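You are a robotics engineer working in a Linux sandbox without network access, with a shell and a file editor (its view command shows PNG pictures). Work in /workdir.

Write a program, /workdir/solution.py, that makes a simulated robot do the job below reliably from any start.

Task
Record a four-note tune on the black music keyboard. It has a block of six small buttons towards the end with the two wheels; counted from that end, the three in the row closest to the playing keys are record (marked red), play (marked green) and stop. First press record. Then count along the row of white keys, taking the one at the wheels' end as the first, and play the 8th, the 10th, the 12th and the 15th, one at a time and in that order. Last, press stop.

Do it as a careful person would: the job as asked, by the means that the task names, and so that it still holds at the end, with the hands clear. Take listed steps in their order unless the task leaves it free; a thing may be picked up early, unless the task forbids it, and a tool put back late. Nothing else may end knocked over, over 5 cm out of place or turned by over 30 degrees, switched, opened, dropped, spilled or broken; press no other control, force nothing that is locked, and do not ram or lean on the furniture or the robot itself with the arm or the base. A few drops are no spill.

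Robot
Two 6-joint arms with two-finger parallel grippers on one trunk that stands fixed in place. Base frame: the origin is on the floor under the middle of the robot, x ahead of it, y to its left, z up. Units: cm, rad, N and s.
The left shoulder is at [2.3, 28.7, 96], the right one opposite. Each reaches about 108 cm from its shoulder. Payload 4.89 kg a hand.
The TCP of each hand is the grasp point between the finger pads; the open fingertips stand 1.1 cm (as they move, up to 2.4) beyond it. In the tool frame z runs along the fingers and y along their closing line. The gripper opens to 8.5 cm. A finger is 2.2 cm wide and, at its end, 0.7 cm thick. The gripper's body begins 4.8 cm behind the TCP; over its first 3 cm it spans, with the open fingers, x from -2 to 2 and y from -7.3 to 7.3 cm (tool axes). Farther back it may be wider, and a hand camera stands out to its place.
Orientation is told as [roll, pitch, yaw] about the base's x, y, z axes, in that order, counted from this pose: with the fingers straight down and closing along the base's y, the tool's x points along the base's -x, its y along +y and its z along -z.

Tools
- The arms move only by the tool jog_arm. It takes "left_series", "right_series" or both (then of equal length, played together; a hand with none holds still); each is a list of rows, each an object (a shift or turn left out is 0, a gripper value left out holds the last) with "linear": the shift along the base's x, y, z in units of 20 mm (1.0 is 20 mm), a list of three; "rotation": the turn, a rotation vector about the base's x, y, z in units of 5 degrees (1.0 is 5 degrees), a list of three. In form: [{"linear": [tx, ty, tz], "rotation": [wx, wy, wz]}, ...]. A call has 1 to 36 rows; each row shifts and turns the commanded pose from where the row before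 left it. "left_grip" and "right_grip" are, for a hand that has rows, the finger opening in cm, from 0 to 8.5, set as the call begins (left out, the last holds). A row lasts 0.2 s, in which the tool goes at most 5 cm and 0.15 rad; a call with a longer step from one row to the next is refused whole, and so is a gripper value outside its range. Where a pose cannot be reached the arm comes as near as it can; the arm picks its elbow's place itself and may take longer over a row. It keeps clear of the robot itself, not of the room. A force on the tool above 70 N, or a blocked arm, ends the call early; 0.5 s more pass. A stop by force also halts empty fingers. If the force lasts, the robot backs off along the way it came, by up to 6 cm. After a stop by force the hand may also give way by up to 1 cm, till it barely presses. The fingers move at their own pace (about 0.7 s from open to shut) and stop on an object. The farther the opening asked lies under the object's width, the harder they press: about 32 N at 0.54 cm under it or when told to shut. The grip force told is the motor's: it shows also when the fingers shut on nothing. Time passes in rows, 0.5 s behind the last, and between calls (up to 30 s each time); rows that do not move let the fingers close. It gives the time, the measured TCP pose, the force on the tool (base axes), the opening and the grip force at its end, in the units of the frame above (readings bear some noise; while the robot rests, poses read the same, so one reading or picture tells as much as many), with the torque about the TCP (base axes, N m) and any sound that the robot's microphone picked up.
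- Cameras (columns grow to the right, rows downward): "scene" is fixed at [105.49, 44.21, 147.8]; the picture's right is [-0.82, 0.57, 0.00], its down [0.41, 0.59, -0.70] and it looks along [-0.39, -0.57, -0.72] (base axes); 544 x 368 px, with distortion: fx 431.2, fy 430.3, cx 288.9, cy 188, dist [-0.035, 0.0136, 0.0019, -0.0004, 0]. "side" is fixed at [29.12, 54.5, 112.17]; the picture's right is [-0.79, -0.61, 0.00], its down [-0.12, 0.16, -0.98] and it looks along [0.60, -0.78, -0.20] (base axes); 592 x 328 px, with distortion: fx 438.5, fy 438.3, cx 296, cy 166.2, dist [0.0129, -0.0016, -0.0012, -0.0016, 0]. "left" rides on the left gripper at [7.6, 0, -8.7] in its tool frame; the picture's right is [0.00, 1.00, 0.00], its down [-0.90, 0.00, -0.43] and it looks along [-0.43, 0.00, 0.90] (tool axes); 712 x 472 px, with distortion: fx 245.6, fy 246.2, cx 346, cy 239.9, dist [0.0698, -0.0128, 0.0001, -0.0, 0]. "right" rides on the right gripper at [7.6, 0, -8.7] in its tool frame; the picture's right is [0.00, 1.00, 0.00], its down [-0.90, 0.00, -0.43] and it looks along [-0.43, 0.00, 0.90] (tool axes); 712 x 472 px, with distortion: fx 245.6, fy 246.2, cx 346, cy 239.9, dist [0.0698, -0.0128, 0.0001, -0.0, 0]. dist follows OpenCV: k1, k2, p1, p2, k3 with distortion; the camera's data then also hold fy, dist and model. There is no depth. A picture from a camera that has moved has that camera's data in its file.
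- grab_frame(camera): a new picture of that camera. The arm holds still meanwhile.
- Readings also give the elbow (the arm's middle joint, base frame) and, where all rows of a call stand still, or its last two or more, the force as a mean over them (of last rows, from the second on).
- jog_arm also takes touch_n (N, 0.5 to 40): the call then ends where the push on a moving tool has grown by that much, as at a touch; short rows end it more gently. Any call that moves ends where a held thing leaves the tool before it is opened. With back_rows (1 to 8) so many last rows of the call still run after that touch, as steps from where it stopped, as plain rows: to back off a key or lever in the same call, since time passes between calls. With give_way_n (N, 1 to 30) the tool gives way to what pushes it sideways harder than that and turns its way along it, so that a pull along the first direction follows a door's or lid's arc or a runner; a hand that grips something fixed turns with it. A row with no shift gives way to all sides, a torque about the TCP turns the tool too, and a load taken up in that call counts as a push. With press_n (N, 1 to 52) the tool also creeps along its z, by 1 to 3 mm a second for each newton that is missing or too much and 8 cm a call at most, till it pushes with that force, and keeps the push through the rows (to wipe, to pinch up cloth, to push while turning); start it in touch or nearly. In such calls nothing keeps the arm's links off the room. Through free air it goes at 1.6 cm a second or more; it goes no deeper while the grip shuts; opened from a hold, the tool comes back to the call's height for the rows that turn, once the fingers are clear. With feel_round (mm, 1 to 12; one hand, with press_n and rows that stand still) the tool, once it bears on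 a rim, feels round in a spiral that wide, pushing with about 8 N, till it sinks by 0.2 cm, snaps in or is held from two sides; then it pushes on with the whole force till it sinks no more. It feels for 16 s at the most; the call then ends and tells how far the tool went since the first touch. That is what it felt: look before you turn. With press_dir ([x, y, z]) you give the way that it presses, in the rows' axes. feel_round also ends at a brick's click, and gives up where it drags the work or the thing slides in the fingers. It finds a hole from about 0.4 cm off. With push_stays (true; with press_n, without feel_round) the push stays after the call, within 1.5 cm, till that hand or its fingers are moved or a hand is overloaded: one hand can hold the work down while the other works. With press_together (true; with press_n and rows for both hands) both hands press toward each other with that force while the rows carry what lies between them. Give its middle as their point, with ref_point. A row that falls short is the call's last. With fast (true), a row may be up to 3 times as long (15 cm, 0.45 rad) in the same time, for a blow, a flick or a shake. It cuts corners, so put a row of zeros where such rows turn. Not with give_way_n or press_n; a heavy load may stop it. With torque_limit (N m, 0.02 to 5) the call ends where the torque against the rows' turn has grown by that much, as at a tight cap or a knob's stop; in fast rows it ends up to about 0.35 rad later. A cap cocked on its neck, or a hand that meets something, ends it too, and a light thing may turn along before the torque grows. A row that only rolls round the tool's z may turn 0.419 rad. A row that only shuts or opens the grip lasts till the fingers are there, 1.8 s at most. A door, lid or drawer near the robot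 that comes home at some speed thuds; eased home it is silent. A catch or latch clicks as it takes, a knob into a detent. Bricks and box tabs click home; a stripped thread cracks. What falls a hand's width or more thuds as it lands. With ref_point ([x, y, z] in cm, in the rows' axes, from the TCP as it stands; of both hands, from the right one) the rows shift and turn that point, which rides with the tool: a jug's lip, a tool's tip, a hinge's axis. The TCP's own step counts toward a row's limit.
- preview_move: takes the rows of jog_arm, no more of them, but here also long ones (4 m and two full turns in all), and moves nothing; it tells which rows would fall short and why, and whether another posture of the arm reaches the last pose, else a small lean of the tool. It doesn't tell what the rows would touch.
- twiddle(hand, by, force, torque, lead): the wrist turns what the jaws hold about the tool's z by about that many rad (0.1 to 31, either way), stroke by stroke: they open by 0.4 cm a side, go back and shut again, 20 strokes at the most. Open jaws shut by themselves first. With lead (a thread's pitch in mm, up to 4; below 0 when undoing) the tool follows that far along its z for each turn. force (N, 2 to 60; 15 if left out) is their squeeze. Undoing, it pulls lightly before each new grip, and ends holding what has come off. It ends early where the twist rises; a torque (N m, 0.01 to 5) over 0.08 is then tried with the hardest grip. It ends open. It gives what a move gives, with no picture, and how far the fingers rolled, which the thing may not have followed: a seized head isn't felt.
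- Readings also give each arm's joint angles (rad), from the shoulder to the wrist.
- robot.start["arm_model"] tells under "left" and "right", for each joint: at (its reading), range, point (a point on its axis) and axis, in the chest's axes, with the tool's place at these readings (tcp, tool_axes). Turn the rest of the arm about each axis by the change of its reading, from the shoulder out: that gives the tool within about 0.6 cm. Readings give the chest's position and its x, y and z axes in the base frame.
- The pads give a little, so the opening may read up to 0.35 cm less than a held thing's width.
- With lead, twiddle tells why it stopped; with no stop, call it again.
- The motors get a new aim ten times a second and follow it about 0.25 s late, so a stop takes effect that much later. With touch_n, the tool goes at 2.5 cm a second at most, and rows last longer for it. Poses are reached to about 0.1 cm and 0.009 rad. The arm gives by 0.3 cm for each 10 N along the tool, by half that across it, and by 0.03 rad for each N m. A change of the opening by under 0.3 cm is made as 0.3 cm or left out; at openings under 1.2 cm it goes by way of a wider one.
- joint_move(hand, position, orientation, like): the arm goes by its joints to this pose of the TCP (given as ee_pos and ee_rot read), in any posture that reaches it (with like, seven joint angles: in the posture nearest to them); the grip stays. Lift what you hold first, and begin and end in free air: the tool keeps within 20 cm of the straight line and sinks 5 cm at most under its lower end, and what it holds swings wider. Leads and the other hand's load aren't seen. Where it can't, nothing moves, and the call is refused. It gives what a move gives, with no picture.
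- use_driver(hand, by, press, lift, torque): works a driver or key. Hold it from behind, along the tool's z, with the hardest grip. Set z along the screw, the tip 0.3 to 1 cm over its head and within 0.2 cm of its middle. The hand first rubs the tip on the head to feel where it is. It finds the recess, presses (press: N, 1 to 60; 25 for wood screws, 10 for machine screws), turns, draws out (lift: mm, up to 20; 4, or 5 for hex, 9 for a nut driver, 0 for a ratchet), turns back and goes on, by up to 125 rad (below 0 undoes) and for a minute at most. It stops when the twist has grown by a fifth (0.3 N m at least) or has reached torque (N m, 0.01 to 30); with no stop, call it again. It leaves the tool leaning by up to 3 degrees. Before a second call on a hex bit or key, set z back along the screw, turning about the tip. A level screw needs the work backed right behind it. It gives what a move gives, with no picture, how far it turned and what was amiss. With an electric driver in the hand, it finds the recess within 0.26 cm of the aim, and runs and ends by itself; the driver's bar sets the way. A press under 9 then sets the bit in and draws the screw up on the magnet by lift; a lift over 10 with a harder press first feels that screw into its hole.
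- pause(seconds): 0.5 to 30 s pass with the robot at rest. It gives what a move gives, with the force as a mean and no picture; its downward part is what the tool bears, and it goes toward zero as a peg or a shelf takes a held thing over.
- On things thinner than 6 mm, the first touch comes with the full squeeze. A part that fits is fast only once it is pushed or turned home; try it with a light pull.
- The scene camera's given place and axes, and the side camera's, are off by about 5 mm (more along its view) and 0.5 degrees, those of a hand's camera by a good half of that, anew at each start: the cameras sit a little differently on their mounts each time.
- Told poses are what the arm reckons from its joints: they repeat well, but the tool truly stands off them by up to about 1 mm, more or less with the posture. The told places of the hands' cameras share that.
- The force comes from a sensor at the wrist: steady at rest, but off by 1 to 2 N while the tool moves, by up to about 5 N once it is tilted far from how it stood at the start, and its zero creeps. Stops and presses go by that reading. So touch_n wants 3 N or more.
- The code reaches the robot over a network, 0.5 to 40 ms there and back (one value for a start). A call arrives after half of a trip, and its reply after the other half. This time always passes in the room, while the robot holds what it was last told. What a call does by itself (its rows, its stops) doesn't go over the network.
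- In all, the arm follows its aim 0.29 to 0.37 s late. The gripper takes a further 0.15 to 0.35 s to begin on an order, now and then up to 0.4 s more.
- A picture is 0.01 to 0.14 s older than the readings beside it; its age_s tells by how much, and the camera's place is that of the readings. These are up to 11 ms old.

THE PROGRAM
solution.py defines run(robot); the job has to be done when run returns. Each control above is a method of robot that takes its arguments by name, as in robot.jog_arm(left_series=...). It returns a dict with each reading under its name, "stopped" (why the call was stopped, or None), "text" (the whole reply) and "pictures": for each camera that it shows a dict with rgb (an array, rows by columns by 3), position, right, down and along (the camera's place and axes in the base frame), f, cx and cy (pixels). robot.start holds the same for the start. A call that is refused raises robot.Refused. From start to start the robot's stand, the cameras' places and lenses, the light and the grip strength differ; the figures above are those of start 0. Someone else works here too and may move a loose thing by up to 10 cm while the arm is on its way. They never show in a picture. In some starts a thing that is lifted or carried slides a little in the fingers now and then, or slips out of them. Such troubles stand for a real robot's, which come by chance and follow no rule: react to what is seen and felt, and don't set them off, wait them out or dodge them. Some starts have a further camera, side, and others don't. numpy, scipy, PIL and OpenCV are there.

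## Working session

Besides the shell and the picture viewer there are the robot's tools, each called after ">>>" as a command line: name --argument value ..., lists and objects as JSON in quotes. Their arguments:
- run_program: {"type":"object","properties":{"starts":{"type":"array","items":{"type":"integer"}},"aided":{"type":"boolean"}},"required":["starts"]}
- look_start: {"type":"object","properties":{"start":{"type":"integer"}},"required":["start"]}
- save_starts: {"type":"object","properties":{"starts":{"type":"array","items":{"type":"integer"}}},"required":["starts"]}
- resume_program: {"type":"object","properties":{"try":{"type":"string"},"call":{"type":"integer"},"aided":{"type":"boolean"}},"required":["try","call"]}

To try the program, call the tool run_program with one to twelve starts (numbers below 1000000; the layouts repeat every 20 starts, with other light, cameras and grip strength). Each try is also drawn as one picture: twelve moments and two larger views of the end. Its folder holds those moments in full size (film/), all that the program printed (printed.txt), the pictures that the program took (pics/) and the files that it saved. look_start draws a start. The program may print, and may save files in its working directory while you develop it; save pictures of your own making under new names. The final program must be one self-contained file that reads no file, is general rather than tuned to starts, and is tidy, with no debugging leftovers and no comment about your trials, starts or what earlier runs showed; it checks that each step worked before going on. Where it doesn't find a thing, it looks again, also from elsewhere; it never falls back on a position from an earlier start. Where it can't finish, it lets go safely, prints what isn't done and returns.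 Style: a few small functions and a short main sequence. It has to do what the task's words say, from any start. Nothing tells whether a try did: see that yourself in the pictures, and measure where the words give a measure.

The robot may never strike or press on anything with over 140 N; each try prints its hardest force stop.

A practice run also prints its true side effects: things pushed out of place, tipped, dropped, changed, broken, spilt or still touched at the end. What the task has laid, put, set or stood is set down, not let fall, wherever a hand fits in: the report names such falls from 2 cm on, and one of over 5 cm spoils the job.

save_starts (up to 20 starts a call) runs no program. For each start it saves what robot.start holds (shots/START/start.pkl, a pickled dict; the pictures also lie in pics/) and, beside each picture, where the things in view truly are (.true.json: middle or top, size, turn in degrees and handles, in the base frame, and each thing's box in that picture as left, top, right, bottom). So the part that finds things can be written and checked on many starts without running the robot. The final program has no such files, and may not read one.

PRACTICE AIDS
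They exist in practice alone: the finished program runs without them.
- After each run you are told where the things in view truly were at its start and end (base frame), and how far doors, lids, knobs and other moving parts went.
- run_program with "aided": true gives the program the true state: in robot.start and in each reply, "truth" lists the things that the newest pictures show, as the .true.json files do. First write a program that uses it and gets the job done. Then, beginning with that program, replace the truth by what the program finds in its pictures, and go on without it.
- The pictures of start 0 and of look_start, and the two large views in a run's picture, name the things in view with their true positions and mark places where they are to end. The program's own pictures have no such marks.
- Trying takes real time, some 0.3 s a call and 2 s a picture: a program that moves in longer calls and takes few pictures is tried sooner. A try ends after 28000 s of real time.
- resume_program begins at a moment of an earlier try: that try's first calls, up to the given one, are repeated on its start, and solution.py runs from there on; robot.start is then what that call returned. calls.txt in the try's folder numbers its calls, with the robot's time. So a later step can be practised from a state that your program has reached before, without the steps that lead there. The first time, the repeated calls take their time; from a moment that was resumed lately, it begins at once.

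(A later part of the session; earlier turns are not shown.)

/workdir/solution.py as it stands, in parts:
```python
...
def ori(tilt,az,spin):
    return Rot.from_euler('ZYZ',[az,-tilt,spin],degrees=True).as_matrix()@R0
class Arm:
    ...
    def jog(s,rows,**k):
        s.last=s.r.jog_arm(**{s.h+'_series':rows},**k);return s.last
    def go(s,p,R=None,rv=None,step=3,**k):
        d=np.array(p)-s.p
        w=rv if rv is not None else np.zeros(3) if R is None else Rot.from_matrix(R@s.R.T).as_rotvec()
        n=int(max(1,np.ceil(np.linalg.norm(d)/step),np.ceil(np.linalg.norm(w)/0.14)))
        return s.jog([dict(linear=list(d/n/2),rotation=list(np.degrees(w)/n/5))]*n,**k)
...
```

>>> run_program --starts '[0]' --aided true

```text
start 0: the program ran to its end; ended at 29 s after 35 calls; force stops 0; side effects: none; picture: runs/004_start0/film.png
truly, at the start (base frame, cm): keyboard record button middle [100.7, 9.4, 81.2], slid to -0.0 (shut 0.0, open 0.2); C3 piano key middle [87.0, -1.9, 79.2], turned to -0.0 degrees (shut 0.0, open 3.0); E3 piano key middle [86.9, -7.1, 79.2], turned to -0.0 degrees (shut 0.0, open 3.0); G3 piano key middle [86.6, -11.5, 79.2], turned to -0.0 degrees (shut 0.0, open 3.0); C4 piano key middle [86.5, -18.4, 79.2], turned to -0.0 degrees (shut 0.0, open 3.0); keyboard stop button middle [100.5, 1.4, 81.2], slid to -0.0 (shut 0.0, open 0.2); control key middle [67.4, 11.4, 75.6], slid to -0.0 (shut 0.0, open 0.1); fn key middle [67.3, 9.3, 75.6], slid to -0.0 (shut 0.0, open 0.1); alt key middle [67.3, 7.2, 75.6], slid to -0.0 (shut 0.0, open 0.1); shift key middle [69.1, 10.4, 75.7], slid to -0.0 (shut 0.0, open 0.1); letter z key middle [69.1, 7.4, 75.7], slid to -0.0 (shut 0.0, open 0.1); caps key middle [70.9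, 10.8, 75.8], slid to -0.0 (shut 0.0, open 0.1); letter x key middle [69.0, 5.5, 75.7], slid to -0.0 (shut 0.0, open 0.1); letter a key middle [70.9, 8.3, 75.8], slid to -0.0 (shut 0.0, open 0.1); letter s key middle [70.8, 6.4, 75.8], slid to -0.0 (shut 0.0, open 0.1); letter c key middle [69.0, 3.6, 75.7], slid to -0.0 (shut 0.0, open 0.1)
truly, at the end (base frame, cm): keyboard record button middle [100.7, 9.4, 81.2], slid to -0.0 (shut 0.0, open 0.2); C3 piano key middle [87.0, -1.9, 79.2], turned to -0.0 degrees (shut 0.0, open 3.0); E3 piano key middle [86.9, -7.1, 79.2], turned to -0.0 degrees (shut 0.0, open 3.0); G3 piano key middle [86.6, -11.5, 79.2], turned to -0.0 degrees (shut 0.0, open 3.0); C4 piano key middle [86.5, -18.4, 79.2], turned to -0.0 degrees (shut 0.0, open 3.0); keyboard stop button middle [100.5, 1.4, 81.2], slid to -0.0 (shut 0.0, open 0.2); B2 piano key middle [86.9, 0.0, 79.2], turned to -0.0 degrees (shut 0.0, open 3.0); D3 piano key middle [86.9, -4.5, 79.2], turned to -0.0 degrees (shut 0.0, open 3.0); A2 piano key middle [87.0, 2.5, 79.2], turned to -0.0 degrees (shut 0.0, open 3.0); C sharp 3 piano key middle [90.5, -3.2, 79.8], turned to -0.0 degrees (shut 0.0, open 3.0); F3 piano key middle [86.7, -8.9, 79.2], turned to -0.0 degrees (shut 0.0, open 3.0); G2 piano key middle [87.0, 5.0, 79.2], turned to -0.0 degrees (shut 0.0, open 3.0); A sharp 2 piano key middle [90.6, 1.0, 79.8], turned to -0.0 degrees (shut 0.0, open 3.0); D sharp 3 piano key middle [90.4, -6.0, 79.8], turned to -0.0 degrees (shut 0.0, open 3.0); function seven key middle [76.0, -2.2, 76.1], slid to -0.0 (shut 0.0, open 0.1); function six key middle [76.1, -0.3, 76.1], slid to -0.0 (shut 0.0, open 0.1)
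truly, parts that move: keyboard record button slides from 0 (shut) to 2 (open) mm: -0 at the start, -0 to 1.5 on the way, -0 at the end; C3 piano key turns from 0 (shut) to 3 (open) degrees: -0 at the start, -0 to 2.8 on the way, -0 at the end; E3 piano key turns from 0 (shut) to 3 (open) degrees: -0 at the start, -0 to -0 on the way, -0 at the end; G3 piano key turns from 0 (shut) to 3 (open) degrees: -0 at the start, -0 to -0 on the way, -0 at the end; C4 piano key turns from 0 (shut) to 3 (open) degrees: -0 at the start, -0 to -0 on the way, -0 at the end; keyboard stop button slides from 0 (shut) to 2 (open) mm: -0 at the start, -0 to -0 on the way, -0 at the end; control key slides from 0 (shut) to 1 (open) mm: -0 at the start, -0 to -0 on the way, -0 at the end; fn key slides from 0 (shut) to 1 (open) mm: -0 at the start, -0 to -0 on the way, -0 at the end
0.005, 0.7, 3.142] [0.419, 0.988, 0.0, 1.04, 2.684, 1.84, -2.813]
rec [99.09, 9.39, 86.18] [0.009, 0.7, -3.142] [0.236, 1.155, 0.0, 0.801, 2.644, 1.712, -2.96]
['clock: 17.3', 'left_ee_pos: [99.2, 9.49, 83.67]', 'left_ee_rot: [0.002, 0.694, -3.137]', 'left_wrist_force: [1.1, 0.7, 3.1]', 'left_wrist_torque: [-0.09, 0.22, -0.06]', 'left_opening: 0.0', 'left_grasp_force: 21.6', 'left_joint angles: [0.237, 1.192, 0.0, 0.791, 2.663, 1.723, -2.955]', 'left_elbow: [44.21, 32.11, 111.7]', "left joints allow a turn about the tool's z of: [0.0, -5.934]", 'heard: click', "stopped in row 11 (left hand): the force on the tool changed by as much as was asked; the commanded pose now lies on the row's line, as far along as the tool got"] stopped in row 11 (left hand): the force on the tool changed by as much as was asked; the commanded pose now lies on the row's line, as far along as the tool got
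rec down [99.2, 9.49, 83.67] [0.002, 0.694, -3.137] [0.237, 1.192, 0.0, 0.791, 2.663, 1.723, -2.955]
['clock: 18.4', 'left_ee_pos: [99.17, 9.5, 87.59]', 'left_ee_rot: [0.002, 0.693, -3.137]', 'left_wrist_force: [0.9, 0.3, 1.3]', 'left_wrist_torque: [-0.05, 0.2, -0.03]', 'left_opening: 0.0', 'left_grasp_force: 26.2', 'left_joint angles: [0.237, 1.143, 0.0, 0.785, 2.606, 1.723, -2.955]', 'left_elbow: [43.4, 32.31, 113.6]', "left joints allow a turn about the tool's z of: [0.0, -5.934]"] None
c3 6 [81.37, -2.06, 87.51] [-0.002, 0.705, -3.141] [0.456, 0.894, 0.0, 1.297, 2.841, 1.861, -2.784]
c3 1 [81.3, -2.04, 82.44] [0.005, 0.696, -3.136] [0.452, 0.965, 0.0, 1.304, 2.913, 1.852, -2.78]
[81.29, -2.0, 82.19] [0.4, 1.1, 1.9] None []
[81.29, -2.01, 82.01] [0.8, 1.1, 2.8] None []
[81.28, -2.03, 81.83] [0.9, 0.7, 2.4] None []
[81.28, -2.02, 81.63] [1.0, 1.0, 2.6] None []
[81.27, -2.0, 81.45] [0.5, 1.2, 3.0] None []
[81.28, -2.0, 81.26] [0.7, 0.9, 2.7] None []
[81.27, -2.01, 81.19] [0.7, 1.1, 5.3] None []
c3 down [81.27, -2.01, 81.19] [0.007, 0.698, -3.137] [0.452, 0.986, 0.0, 1.304, 2.936, 1.852, -2.78]
['clock: 29.1', 'left_ee_pos: [81.31, -2.01, 89.04]', 'left_ee_rot: [0.007, 0.695, -3.136]', 'left_wrist_force: [0.3, 1.0, 2.1]', 'left_wrist_torque: [-0.12, 0.21, -0.08]', 'left_opening: 0.0', 'left_grasp_force: 25.8', 'left_joint angles: [0.452, 0.869, 0.0, 1.293, 2.805, 1.852, -2.78]', 'left_elbow: [34.9, 27.19, 123.5]', "left joints allow a turn about the tool's z of: [0.175, -5.76]"] None
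end [81.31, -2.01, 89.04] [0.007, 0.695, -3.136] [0.452, 0.869, 0.0, 1.293, 2.805, 1.852, -2.78]
```

```bash
cd /workdir; cat runs/004_start0/printed.txt | cut -c1-400 | head -8; ls runs/004_start0/pics/*.png; python3 -c "
import glob,numpy as np
from PIL import Image
fs=sorted(glob.glob('runs/004_start0/pics/*_left.png'))[1:]
print(fs)
ims=[np.array(Image.open(f).convert('RGB')) for f in fs]
Image.fromarray(np.vstack([np.hstack(ims[i:i+2]) for i in (0,2,4)])).save('w/a.png')
Image.fromarray(np.vstack([np.hstack(ims[i:i+2]) for i in (6,8)])).save('w/b.png')
fs=sorted(glob.glob('runs/004_start0/pics/*_scene.png'))[1:];a=np.vstack([np.array(Image.open(f).convert('RGB')) for f in fs])
fs=sorted(glob.glob('runs/004_start0/pics/*_side.png'))[1:];b=np.vstack([np.pad(np.array(Image.open(f).convert('RGB')),((0,40),(0,0),(0,0))) for f in fs])
Image.fromarray(np.hstack([a,b])).resize((1704,1656),Image.BICUBIC).save('w/c.png')
"
```

```text
closed [60.01, 15.0, 108.07] [0.0, 0.0, 0.0] [0.239, 0.237, 0.0, 1.463, 1.7, 1.571, 0.239]
survey0 [70.0, 10.03, 108.05] [0.0, 0.691, 3.14] [0.349, 0.307, 0.0, 1.682, 2.651, 1.791, -2.869]
survey1 [82.88, -1.99, 99.57] [-0.005, 0.7, 3.14] [0.445, 0.777, 0.0, 1.164, 2.59, 1.857, -2.793]
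survey2 [87.99, -2.06, 89.65] [-0.005, 0.7, 3.142] [0.419, 0.988, 0.0, 1.04, 2.684, 1.84, -2.813]
rec [99.09, 9.39, 86.18] [0.009, 0.7, -3.142] [0.236, 1.155, 0.0, 0.801, 2.644, 1.712, -2.96]
['clock: 17.3', 'left_ee_pos: [99.2, 9.49, 83.67]', 'left_ee_rot: [0.002, 0.694, -3.137]', 'left_wrist_force: [1.1, 0.7, 3.1]', 'left_wrist_torque: [-0.09, 0.22, -0.06]', 'left_opening: 0.0', 'left_grasp_force: 21.6', 'left_joint angles: [0.237, 1.192, 0.0, 0.791, 2.663, 1.723, -2.955]', 'left_elbow: [44.21, 32.11, 111.7]', "left joints allow a turn about the tool's z of: [0.0, -5.934]", 'heard: c
rec down [99.2, 9.49, 83.67] [0.002, 0.694, -3.137] [0.237, 1.192, 0.0, 0.791, 2.663, 1.723, -2.955]
['clock: 18.4', 'left_ee_pos: [99.17, 9.5, 87.59]', 'left_ee_rot: [0.002, 0.693, -3.137]', 'left_wrist_force: [0.9, 0.3, 1.3]', 'left_wrist_torque: [-0.05, 0.2, -0.03]', 'left_opening: 0.0', 'left_grasp_force: 26.2', 'left_joint angles: [0.237, 1.143, 0.0, 0.785, 2.606, 1.723, -2.955]', 'left_elbow: [43.4, 32.31, 113.6]', "left joints allow a turn about the tool's z of: [0.0, -5.934]"] None
runs/004_start0/pics/000_left.png
runs/004_start0/pics/000_right.png
runs/004_start0/pics/000_scene.png
runs/004_start0/pics/000_side.png
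runs/004_start0/pics/002_left.png
runs/004_start0/pics/006_left.png
runs/004_start0/pics/008_left.png
runs/004_start0/pics/011_left.png
runs/004_start0/pics/013_left.png
runs/004_start0/pics/014_scene.png
runs/004_start0/pics/015_side.png
runs/004_start0/pics/018_left.png
runs/004_start0/pics/019_scene.png
runs/004_start0/pics/020_side.png
runs/004_start0/pics/023_left.png
runs/004_start0/pics/025_left.png
runs/004_start0/pics/035_left.png
runs/004_start0/pics/036_scene.png
runs/004_start0/pics/037_side.png
runs/004_start0/pics/039_left.png
['runs/004_start0/pics/002_left.png', 'runs/004_start0/pics/006_left.png', 'runs/004_start0/pics/008_left.png', 'runs/004_start0/pics/011_left.png', 'runs/004_start0/pics/013_left.png', 'runs/004_start0/pics/018_left.png', 'runs/004_start0/pics/023_left.png', 'runs/004_start0/pics/025_left.png', 'runs/004_start0/pics/035_left.png', 'runs/004_start0/pics/039_left.png']
```

View /workdir/w/a.png

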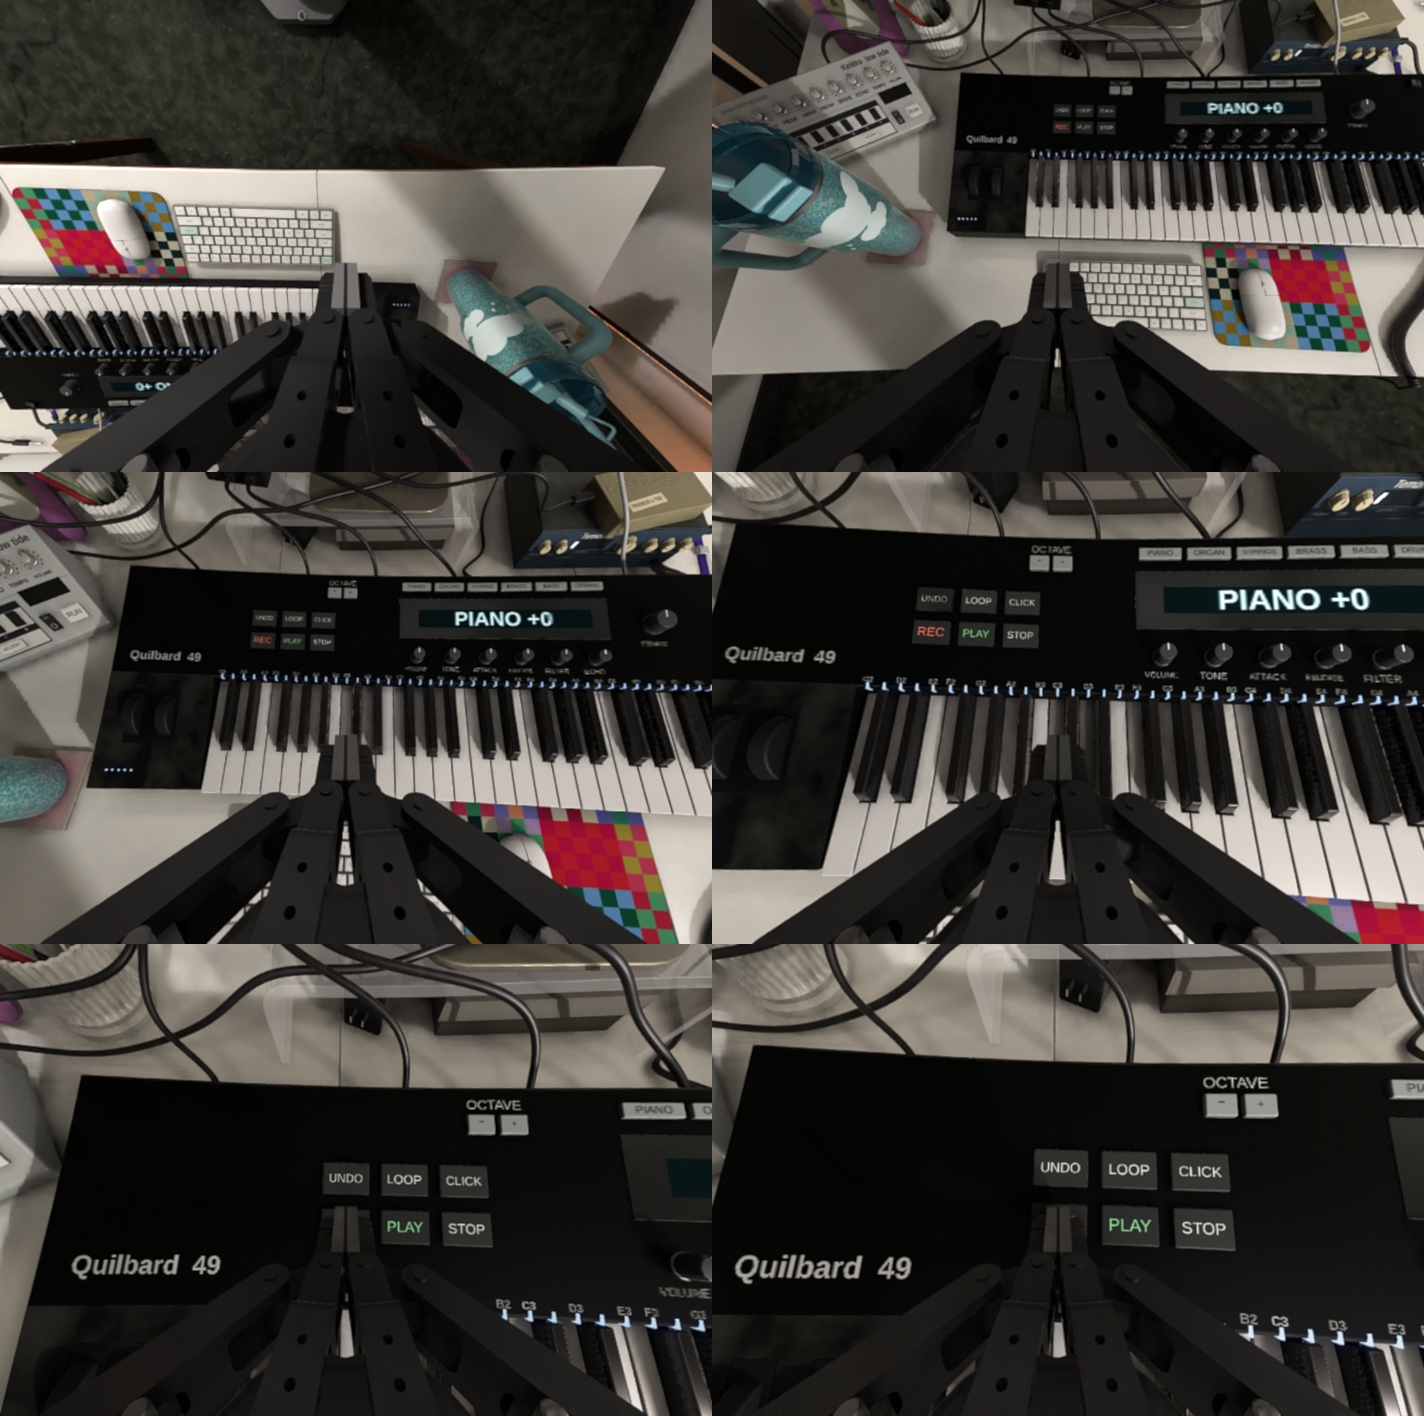

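View /workdir/w/b.png

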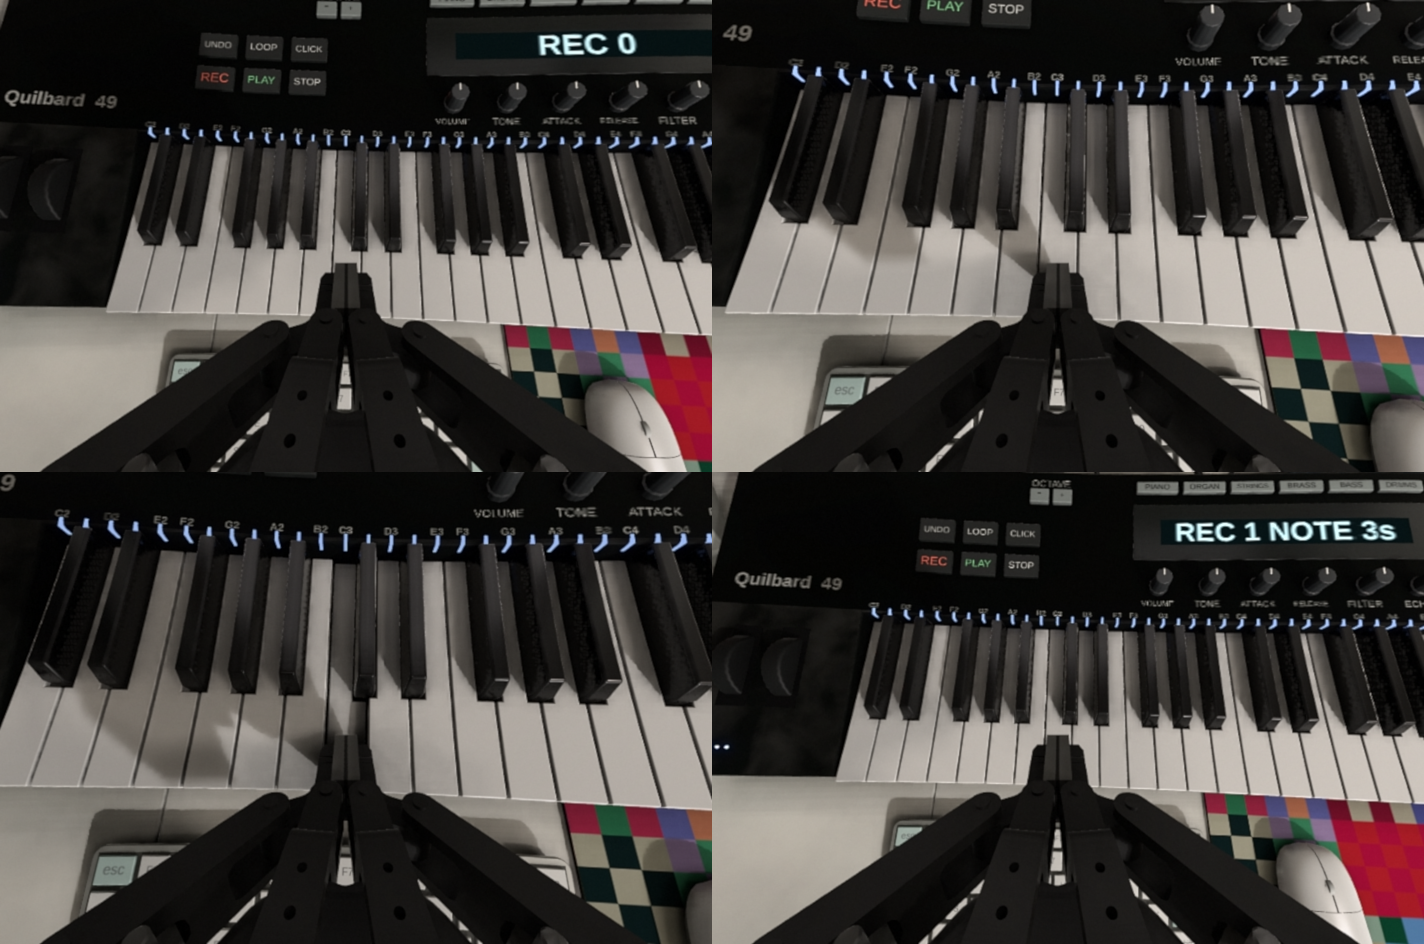

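View /workdir/w/c.png

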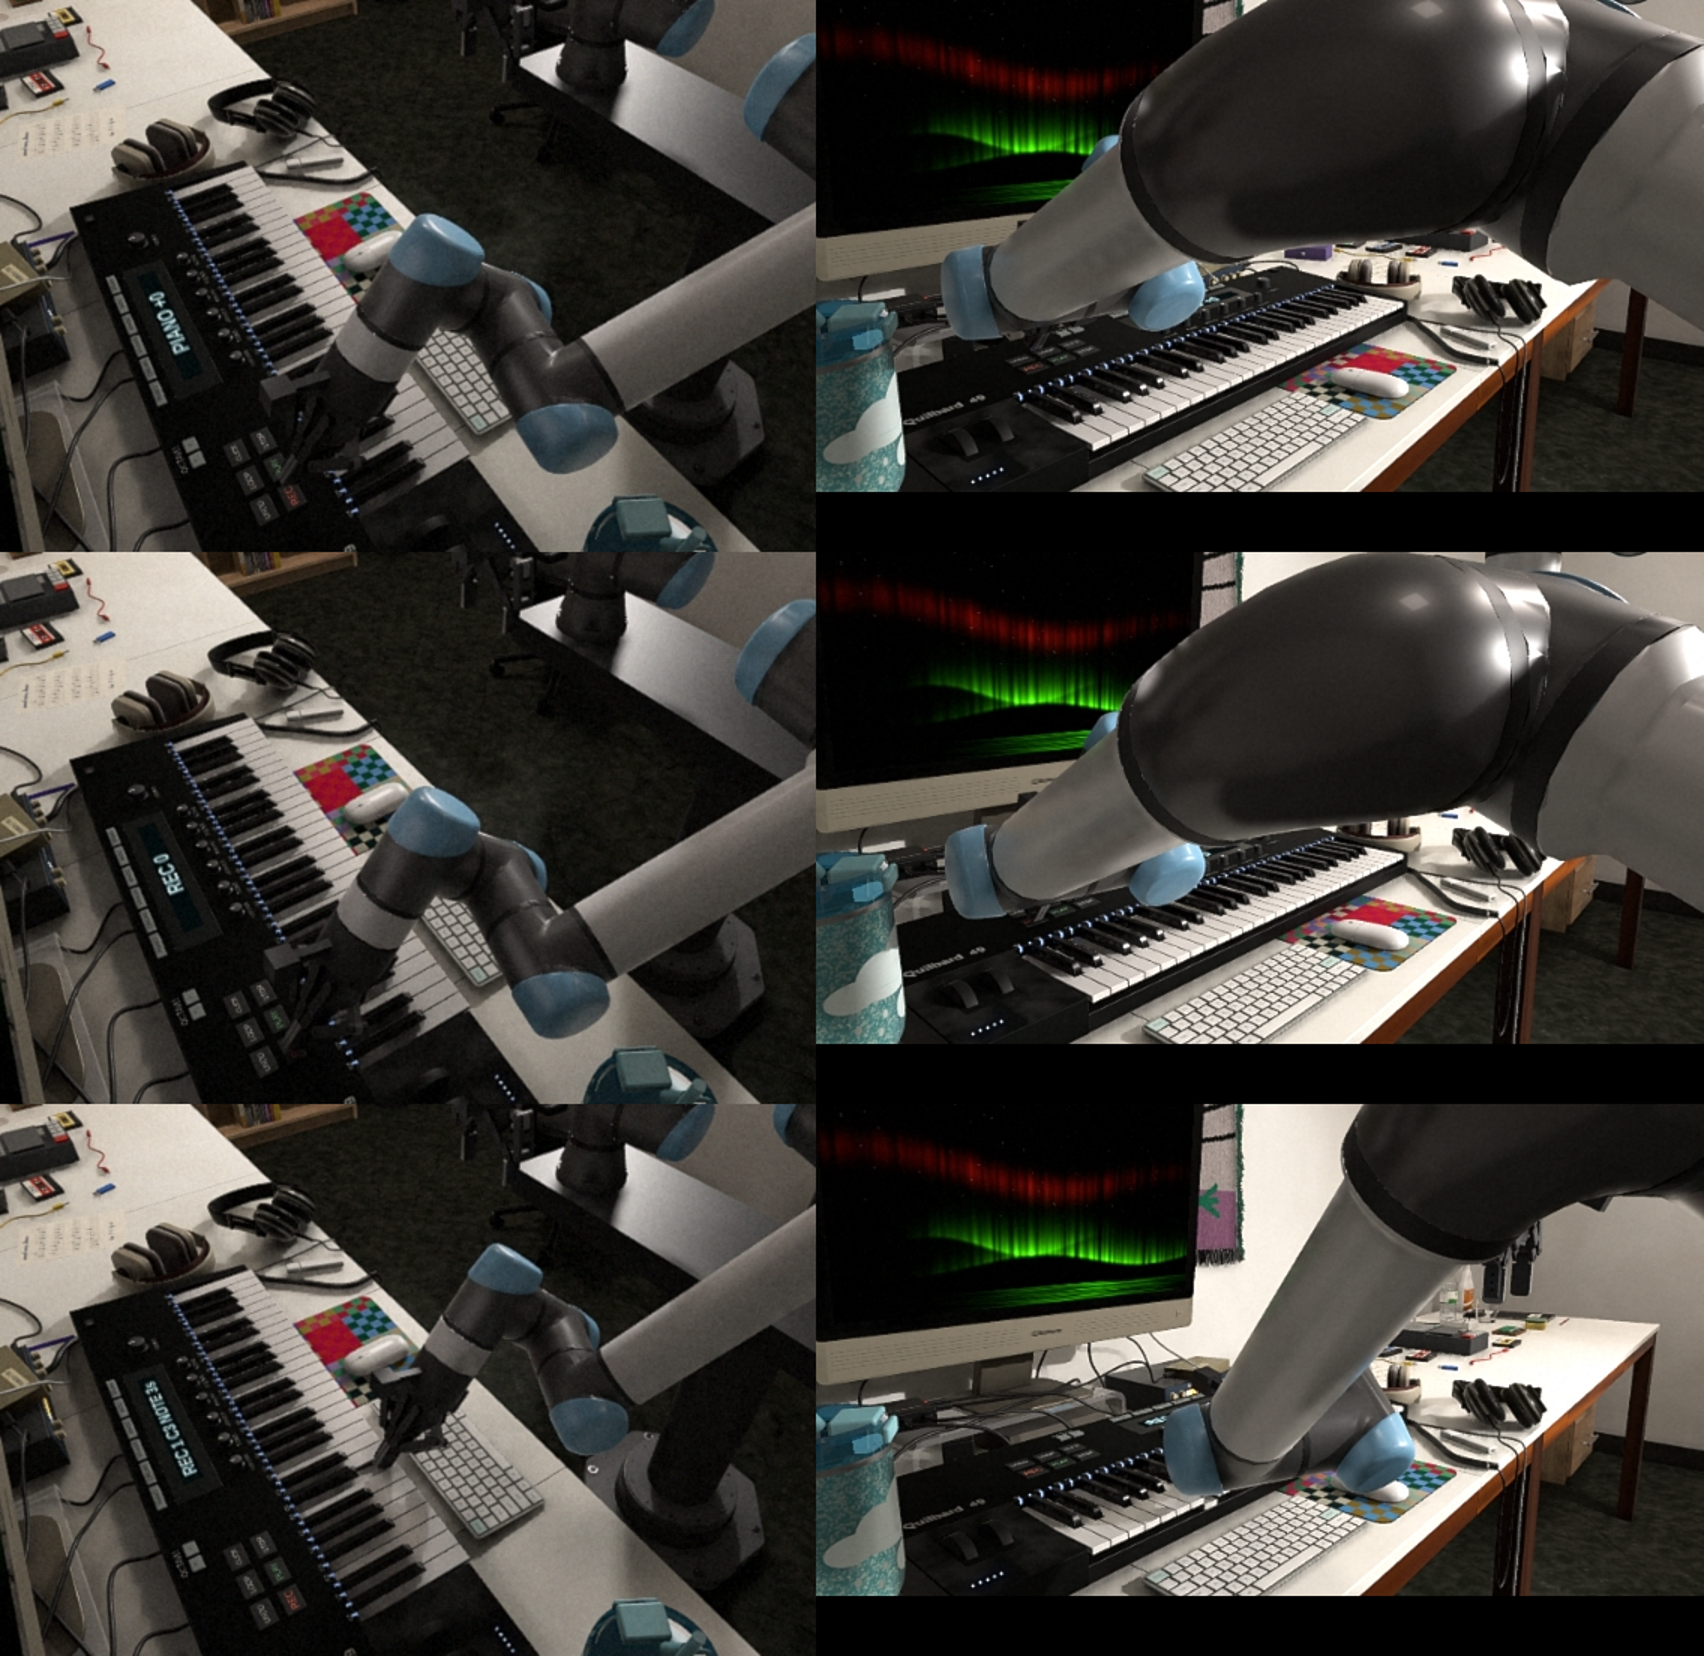

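```bash
cd /workdir; python3 -c "
import glob,numpy as np,cv2,pickle
from PIL import Image
def crop(f,x0,x1,y0,y1,s,g=0.6):
    a=np.array(Image.open(f).convert('RGB'))[y0:y1,x0:x1]
    return cv2.resize((255*(a/255)**g).astype('uint8'),None,fx=s,fy=s,interpolation=cv2.INTER_CUBIC)
P='runs/004_start0/pics/'
a=np.hstack([crop(P+'025_left.png',286,406,220,340,6),crop(P+'035_left.png',286,406,220,340,6)])
b=np.hstack([crop(P+'002_left.png',286,406,220,340,6),crop(P+'000_side.png',270,390,90,210,6)])
Image.fromarray(np.vstack([a,b])).save('w/a.png')
ims=[pickle.load(open(f'shots/{i}/start.pkl','rb'))['pictures']['left']['rgb'] for i in range(20)]
Image.fromarray(np.vstack([np.hstack(ims[j*4:j*4+4]) for j in range(5)])).resize((1780,1475)).save('w/b.png')
"
```

```text
(no output)
```

View /workdir/w/a.png

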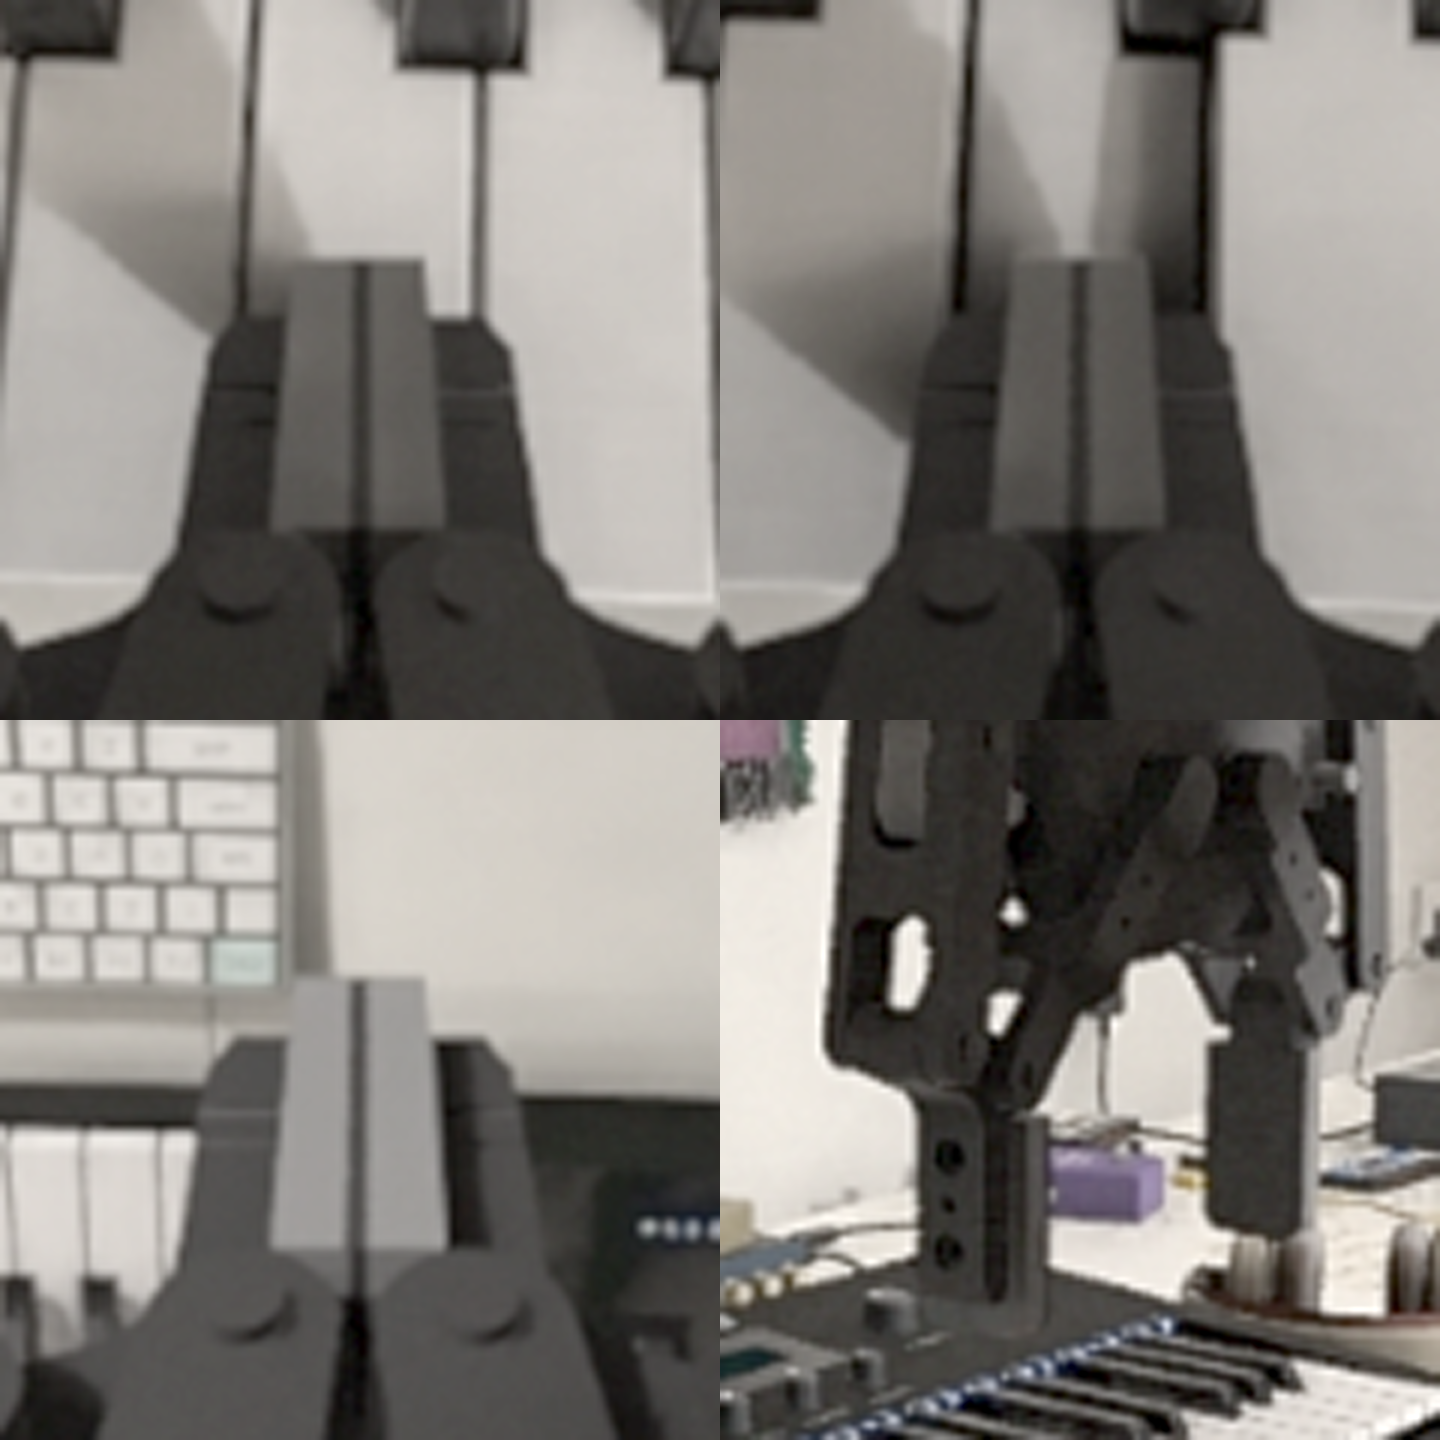

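View /workdir/w/b.png

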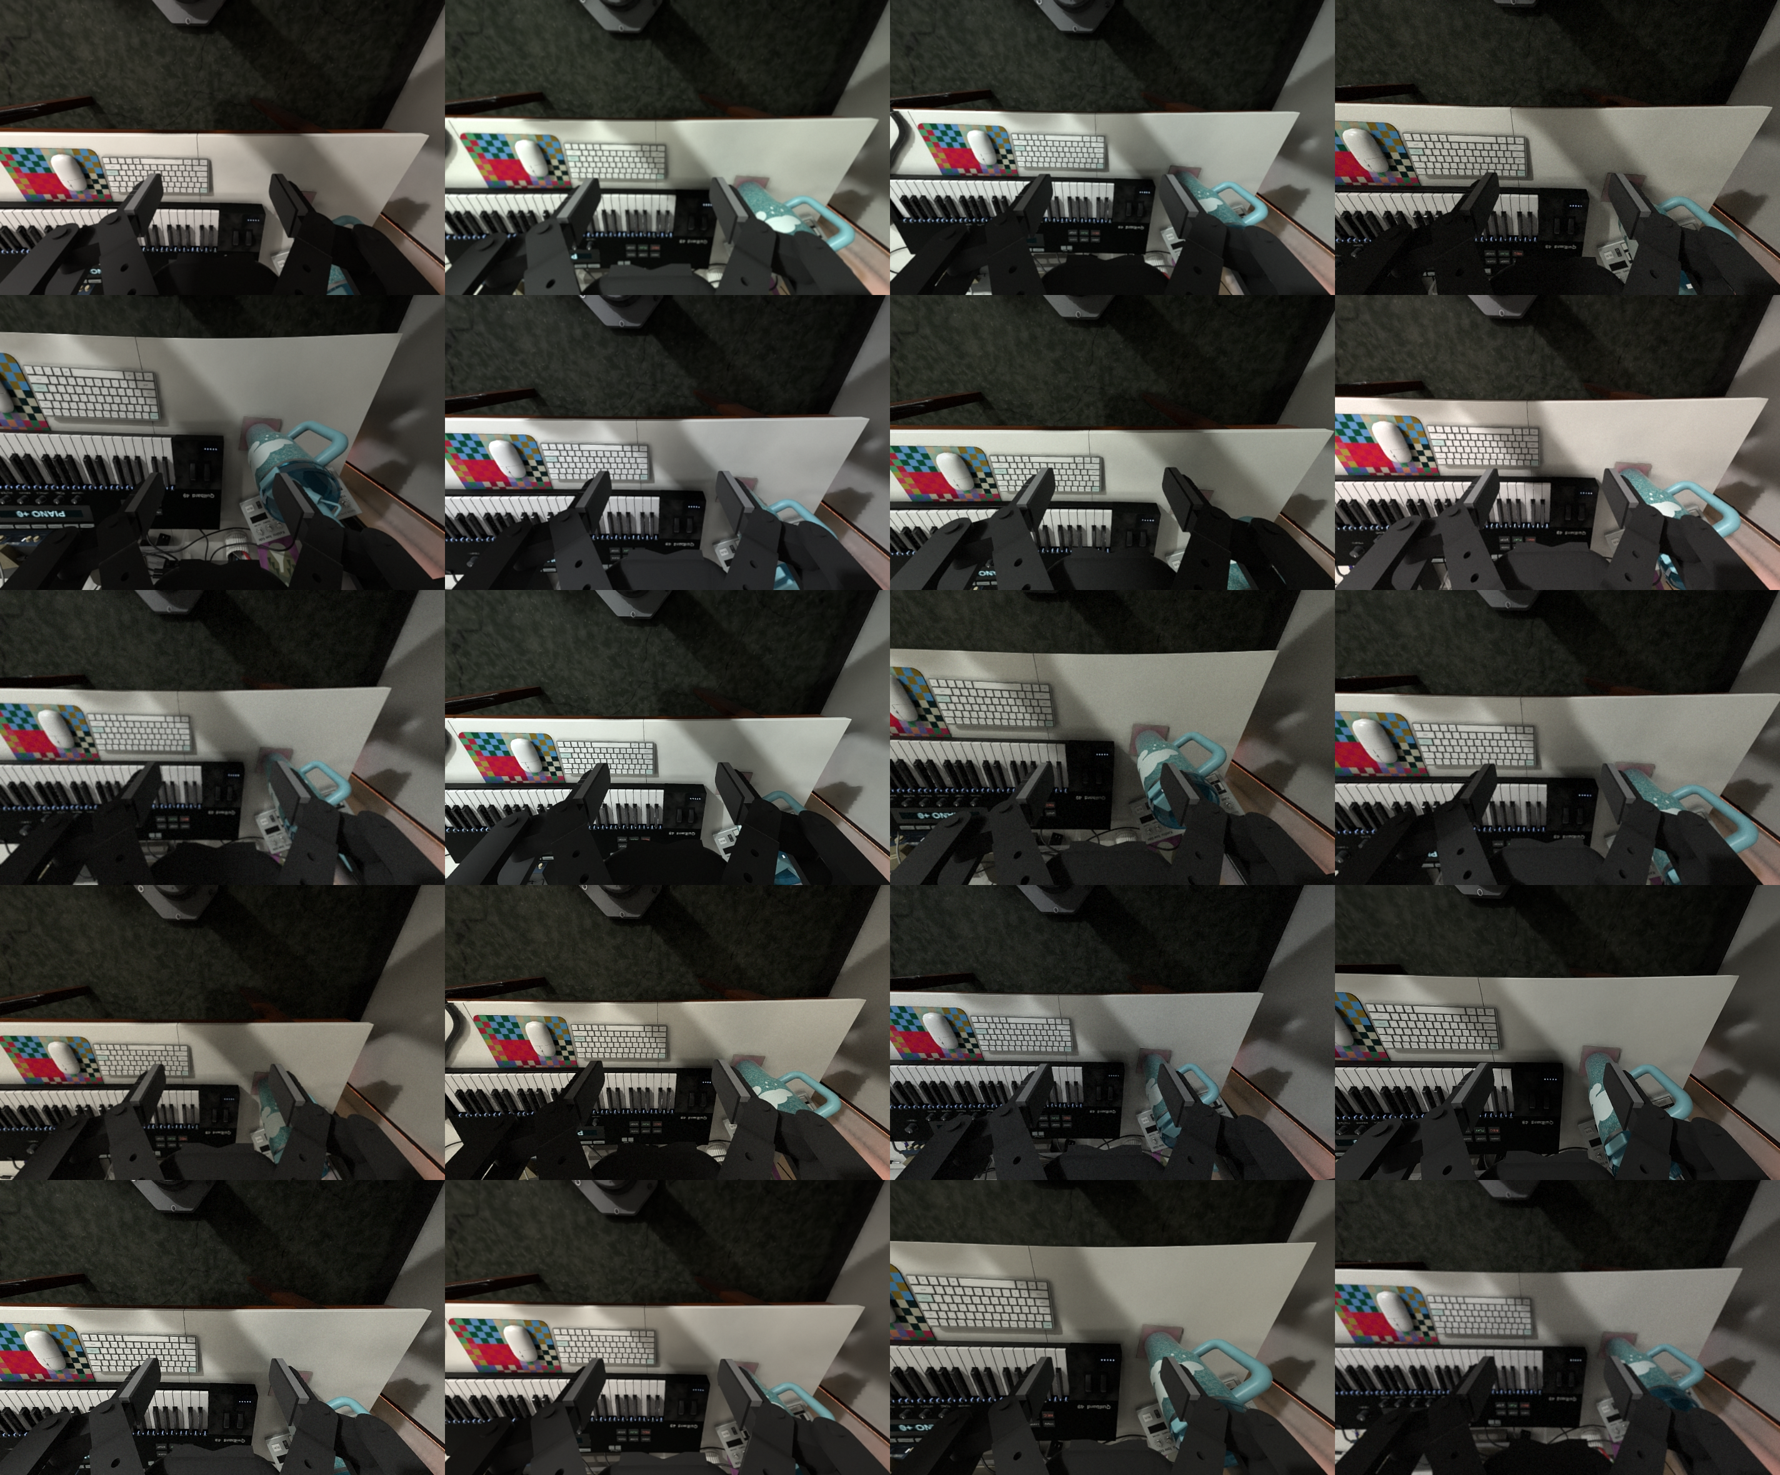

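```bash
cd /workdir; python3 - <<'E'
s=open('solution.py').read()
open('w/head.py','w').write(s[:s.index('def run')])
E
cat w/head.py > solution.py; cat >> solution.py <<'E'
def run(robot):
    T={t['name']:t for t in robot.start['truth']}
    a=Arm(robot,'left')
    a.go([60,15,108],left_grip=0)
    a.go([60,15,108],rv=np.array([0,0,np.radians(-175)]))
    R=ori(40,-1.7,180)
    a.go([70,10,108],R)
    c3=np.array(T['C3 piano key']['handles'][0]);c4=np.array(T['C4 piano key']['handles'][0])
    u=(c4-c3)/7
    for k,off in [(1,0),(5,-0.2),(6,0.4)]:
        t=c3+u*k+u/2.35*off+[-0.5-0.7,0,2.5]
        a.go(t+[0,0,3],R);a.go(t+[0,0,0.6],R);a.go(t+[0,0,0.6],R)
        print('target',t,'at',a.p,a.last['left_wrist_force'])
        robot.grab_frame(camera='left')
        r=a.jog([dict(linear=[0,0,-0.05])]*25,touch_n=5);print(a.p,r['left_wrist_force'],r['stopped'])
        robot.grab_frame(camera='left')
        a.go(a.p+[0,0,4])
E
```

```text
(no output)
```

>>> run_program --starts '[0]' --aided true

```text
start 0: the program ran to its end; ended at 35 s after 24 calls; force stops 0; side effects: none; picture: runs/005_start0/film.png
truly, at the start (base frame, cm): keyboard record button middle [100.7, 9.4, 81.2], slid to -0.0 (shut 0.0, open 0.2); C3 piano key middle [87.0, -1.9, 79.2], turned to -0.0 degrees (shut 0.0, open 3.0); E3 piano key middle [86.9, -7.1, 79.2], turned to -0.0 degrees (shut 0.0, open 3.0); G3 piano key middle [86.6, -11.5, 79.2], turned to -0.0 degrees (shut 0.0, open 3.0); C4 piano key middle [86.5, -18.4, 79.2], turned to -0.0 degrees (shut 0.0, open 3.0); keyboard stop button middle [100.5, 1.4, 81.2], slid to -0.0 (shut 0.0, open 0.2); control key middle [67.4, 11.4, 75.6], slid to -0.0 (shut 0.0, open 0.1); fn key middle [67.3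, 9.3, 75.6], slid to -0.0 (shut 0.0, open 0.1); alt key middle [67.3, 7.2, 75.6], slid to -0.0 (shut 0.0, open 0.1); shift key middle [69.1, 10.4, 75.7], slid to -0.0 (shut 0.0, open 0.1); letter z key middle [69.1, 7.4, 75.7], slid to -0.0 (shut 0.0, open 0.1); caps key middle [70.9, 10.8, 75.8], slid to -0.0 (shut 0.0, open 0.1); letter x key middle [69.0, 5.5, 75.7], slid to -0.0 (shut 0.0, open 0.1); letter a key middle [70.9, 8.3, 75.8], slid to -0.0 (shut 0.0, open 0.1); letter s key middle [70.8, 6.4, 75.8], slid to -0.0 (shut 0.0, open 0.1); letter c key middle [69.0, 3.6, 75.7], slid to -0.0 (shut 0.0, open 0.1)
truly, at the end (base frame, cm): keyboard record button middle [100.7, 9.4, 81.2], slid to -0.0 (shut 0.0, open 0.2); C3 piano key middle [87.0, -1.9, 79.2], turned to -0.0 degrees (shut 0.0, open 3.0); E3 piano key middle [86.9, -7.1, 79.2], turned to -0.0 degrees (shut 0.0, open 3.0); G3 piano key middle [86.6, -11.5, 79.2], turned to -0.0 degrees (shut 0.0, open 3.0); C4 piano key middle [86.5, -18.4, 79.2], turned to -0.0 degrees (shut 0.0, open 3.0); keyboard stop button middle [100.5, 1.4, 81.2], slid to -0.0 (shut 0.0, open 0.2); B3 piano key middle [86.5, -16.5, 79.2], turned to -0.0 degrees (shut 0.0, open 3.0); A3 piano key middle [86.5, -14.0, 79.2], turned to -0.0 degrees (shut 0.0, open 3.0); D4 piano key middle [86.5, -20.9, 79.2], turned to -0.0 degrees (shut 0.0, open 3.0); A sharp 3 piano key middle [90.1, -15.5, 79.8], turned to -0.0 degrees (shut 0.0, open 3.0); E4 piano key middle [86.4, -23.5, 79.2], turned to -0.0 degrees (shut 0.0, open 3.0); C sharp 4 piano key middle [90.0, -19.7, 79.8], turned to -0.0 degrees (shut 0.0, open 3.0); F3 piano key middle [86.7, -8.9, 79.2], turned to -0.0 degrees (shut 0.0, open 3.0); save key middle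 [75.7, -13.7, 76.1], slid to -0.0 (shut 0.0, open 0.1); G sharp 3 piano key middle [90.2, -12.8, 79.8], turned to -0.0 degrees (shut 0.0, open 3.0); F4 piano key middle [86.2, -25.4, 79.2], turned to -0.0 degrees (shut 0.0, open 3.0)
truly, parts that move: keyboard record button slides from 0 (shut) to 2 (open) mm: -0 at the start, -0 to -0 on the way, -0 at the end; C3 piano key turns from 0 (shut) to 3 (open) degrees: -0 at the start, -0 to -0 on the way, -0 at the end; E3 piano key turns from 0 (shut) to 3 (open) degrees: -0 at the start, -0 to -0 on the way, -0 at the end; G3 piano key turns from 0 (shut) to 3 (open) degrees: -0 at the start, -0 to -0 on the way, -0 at the end; C4 piano key turns from 0 (shut) to 3 (open) degrees: -0 at the start, -0 to 0.6 on the way, -0 at the end; keyboard stop button slides from 0 (shut) to 2 (open) mm: -0 at the start, -0 to -0 on the way, -0 at the end; control key slides from 0 (shut) to 1 (open) mm: -0 at the start, -0 to -0 on the way, -0 at the end; fn key slides from 0 (shut) to 1 (open) mm: -0 at the start, -0 to -0 on the way, -0 at the end
target [81.64285714 -4.35714286 82.1       ] at [81.6  -4.34 82.64] [-0.1, 1.1, 1.8]
[81.56 -4.34 81.2 ] [1.0, 0.4, 2.8] stopped in row 20 (left hand): the force on the tool changed by as much as was asked; the commanded pose now lies on the row's line, as far along as the tool got
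target [ 81.41914894 -13.58510638  82.1       ] at [ 81.4  -13.61  82.66] [0.4, 1.2, 2.8]
[ 81.38 -13.63  81.19] [0.7, 0.6, 3.4] stopped in row 20 (left hand): the force on the tool changed by as much as was asked; the commanded pose now lies on the row's line, as far along as the tool got
target [ 81.34741641 -16.54407295  82.1       ] at [ 81.37 -16.54  82.68] [0.0, 1.0, 2.6]
[ 81.36 -16.56  81.21] [0.9, 0.7, 3.2] stopped in row 20 (left hand): the force on the tool changed by as much as was asked; the commanded pose now lies on the row's line, as far along as the tool got
```

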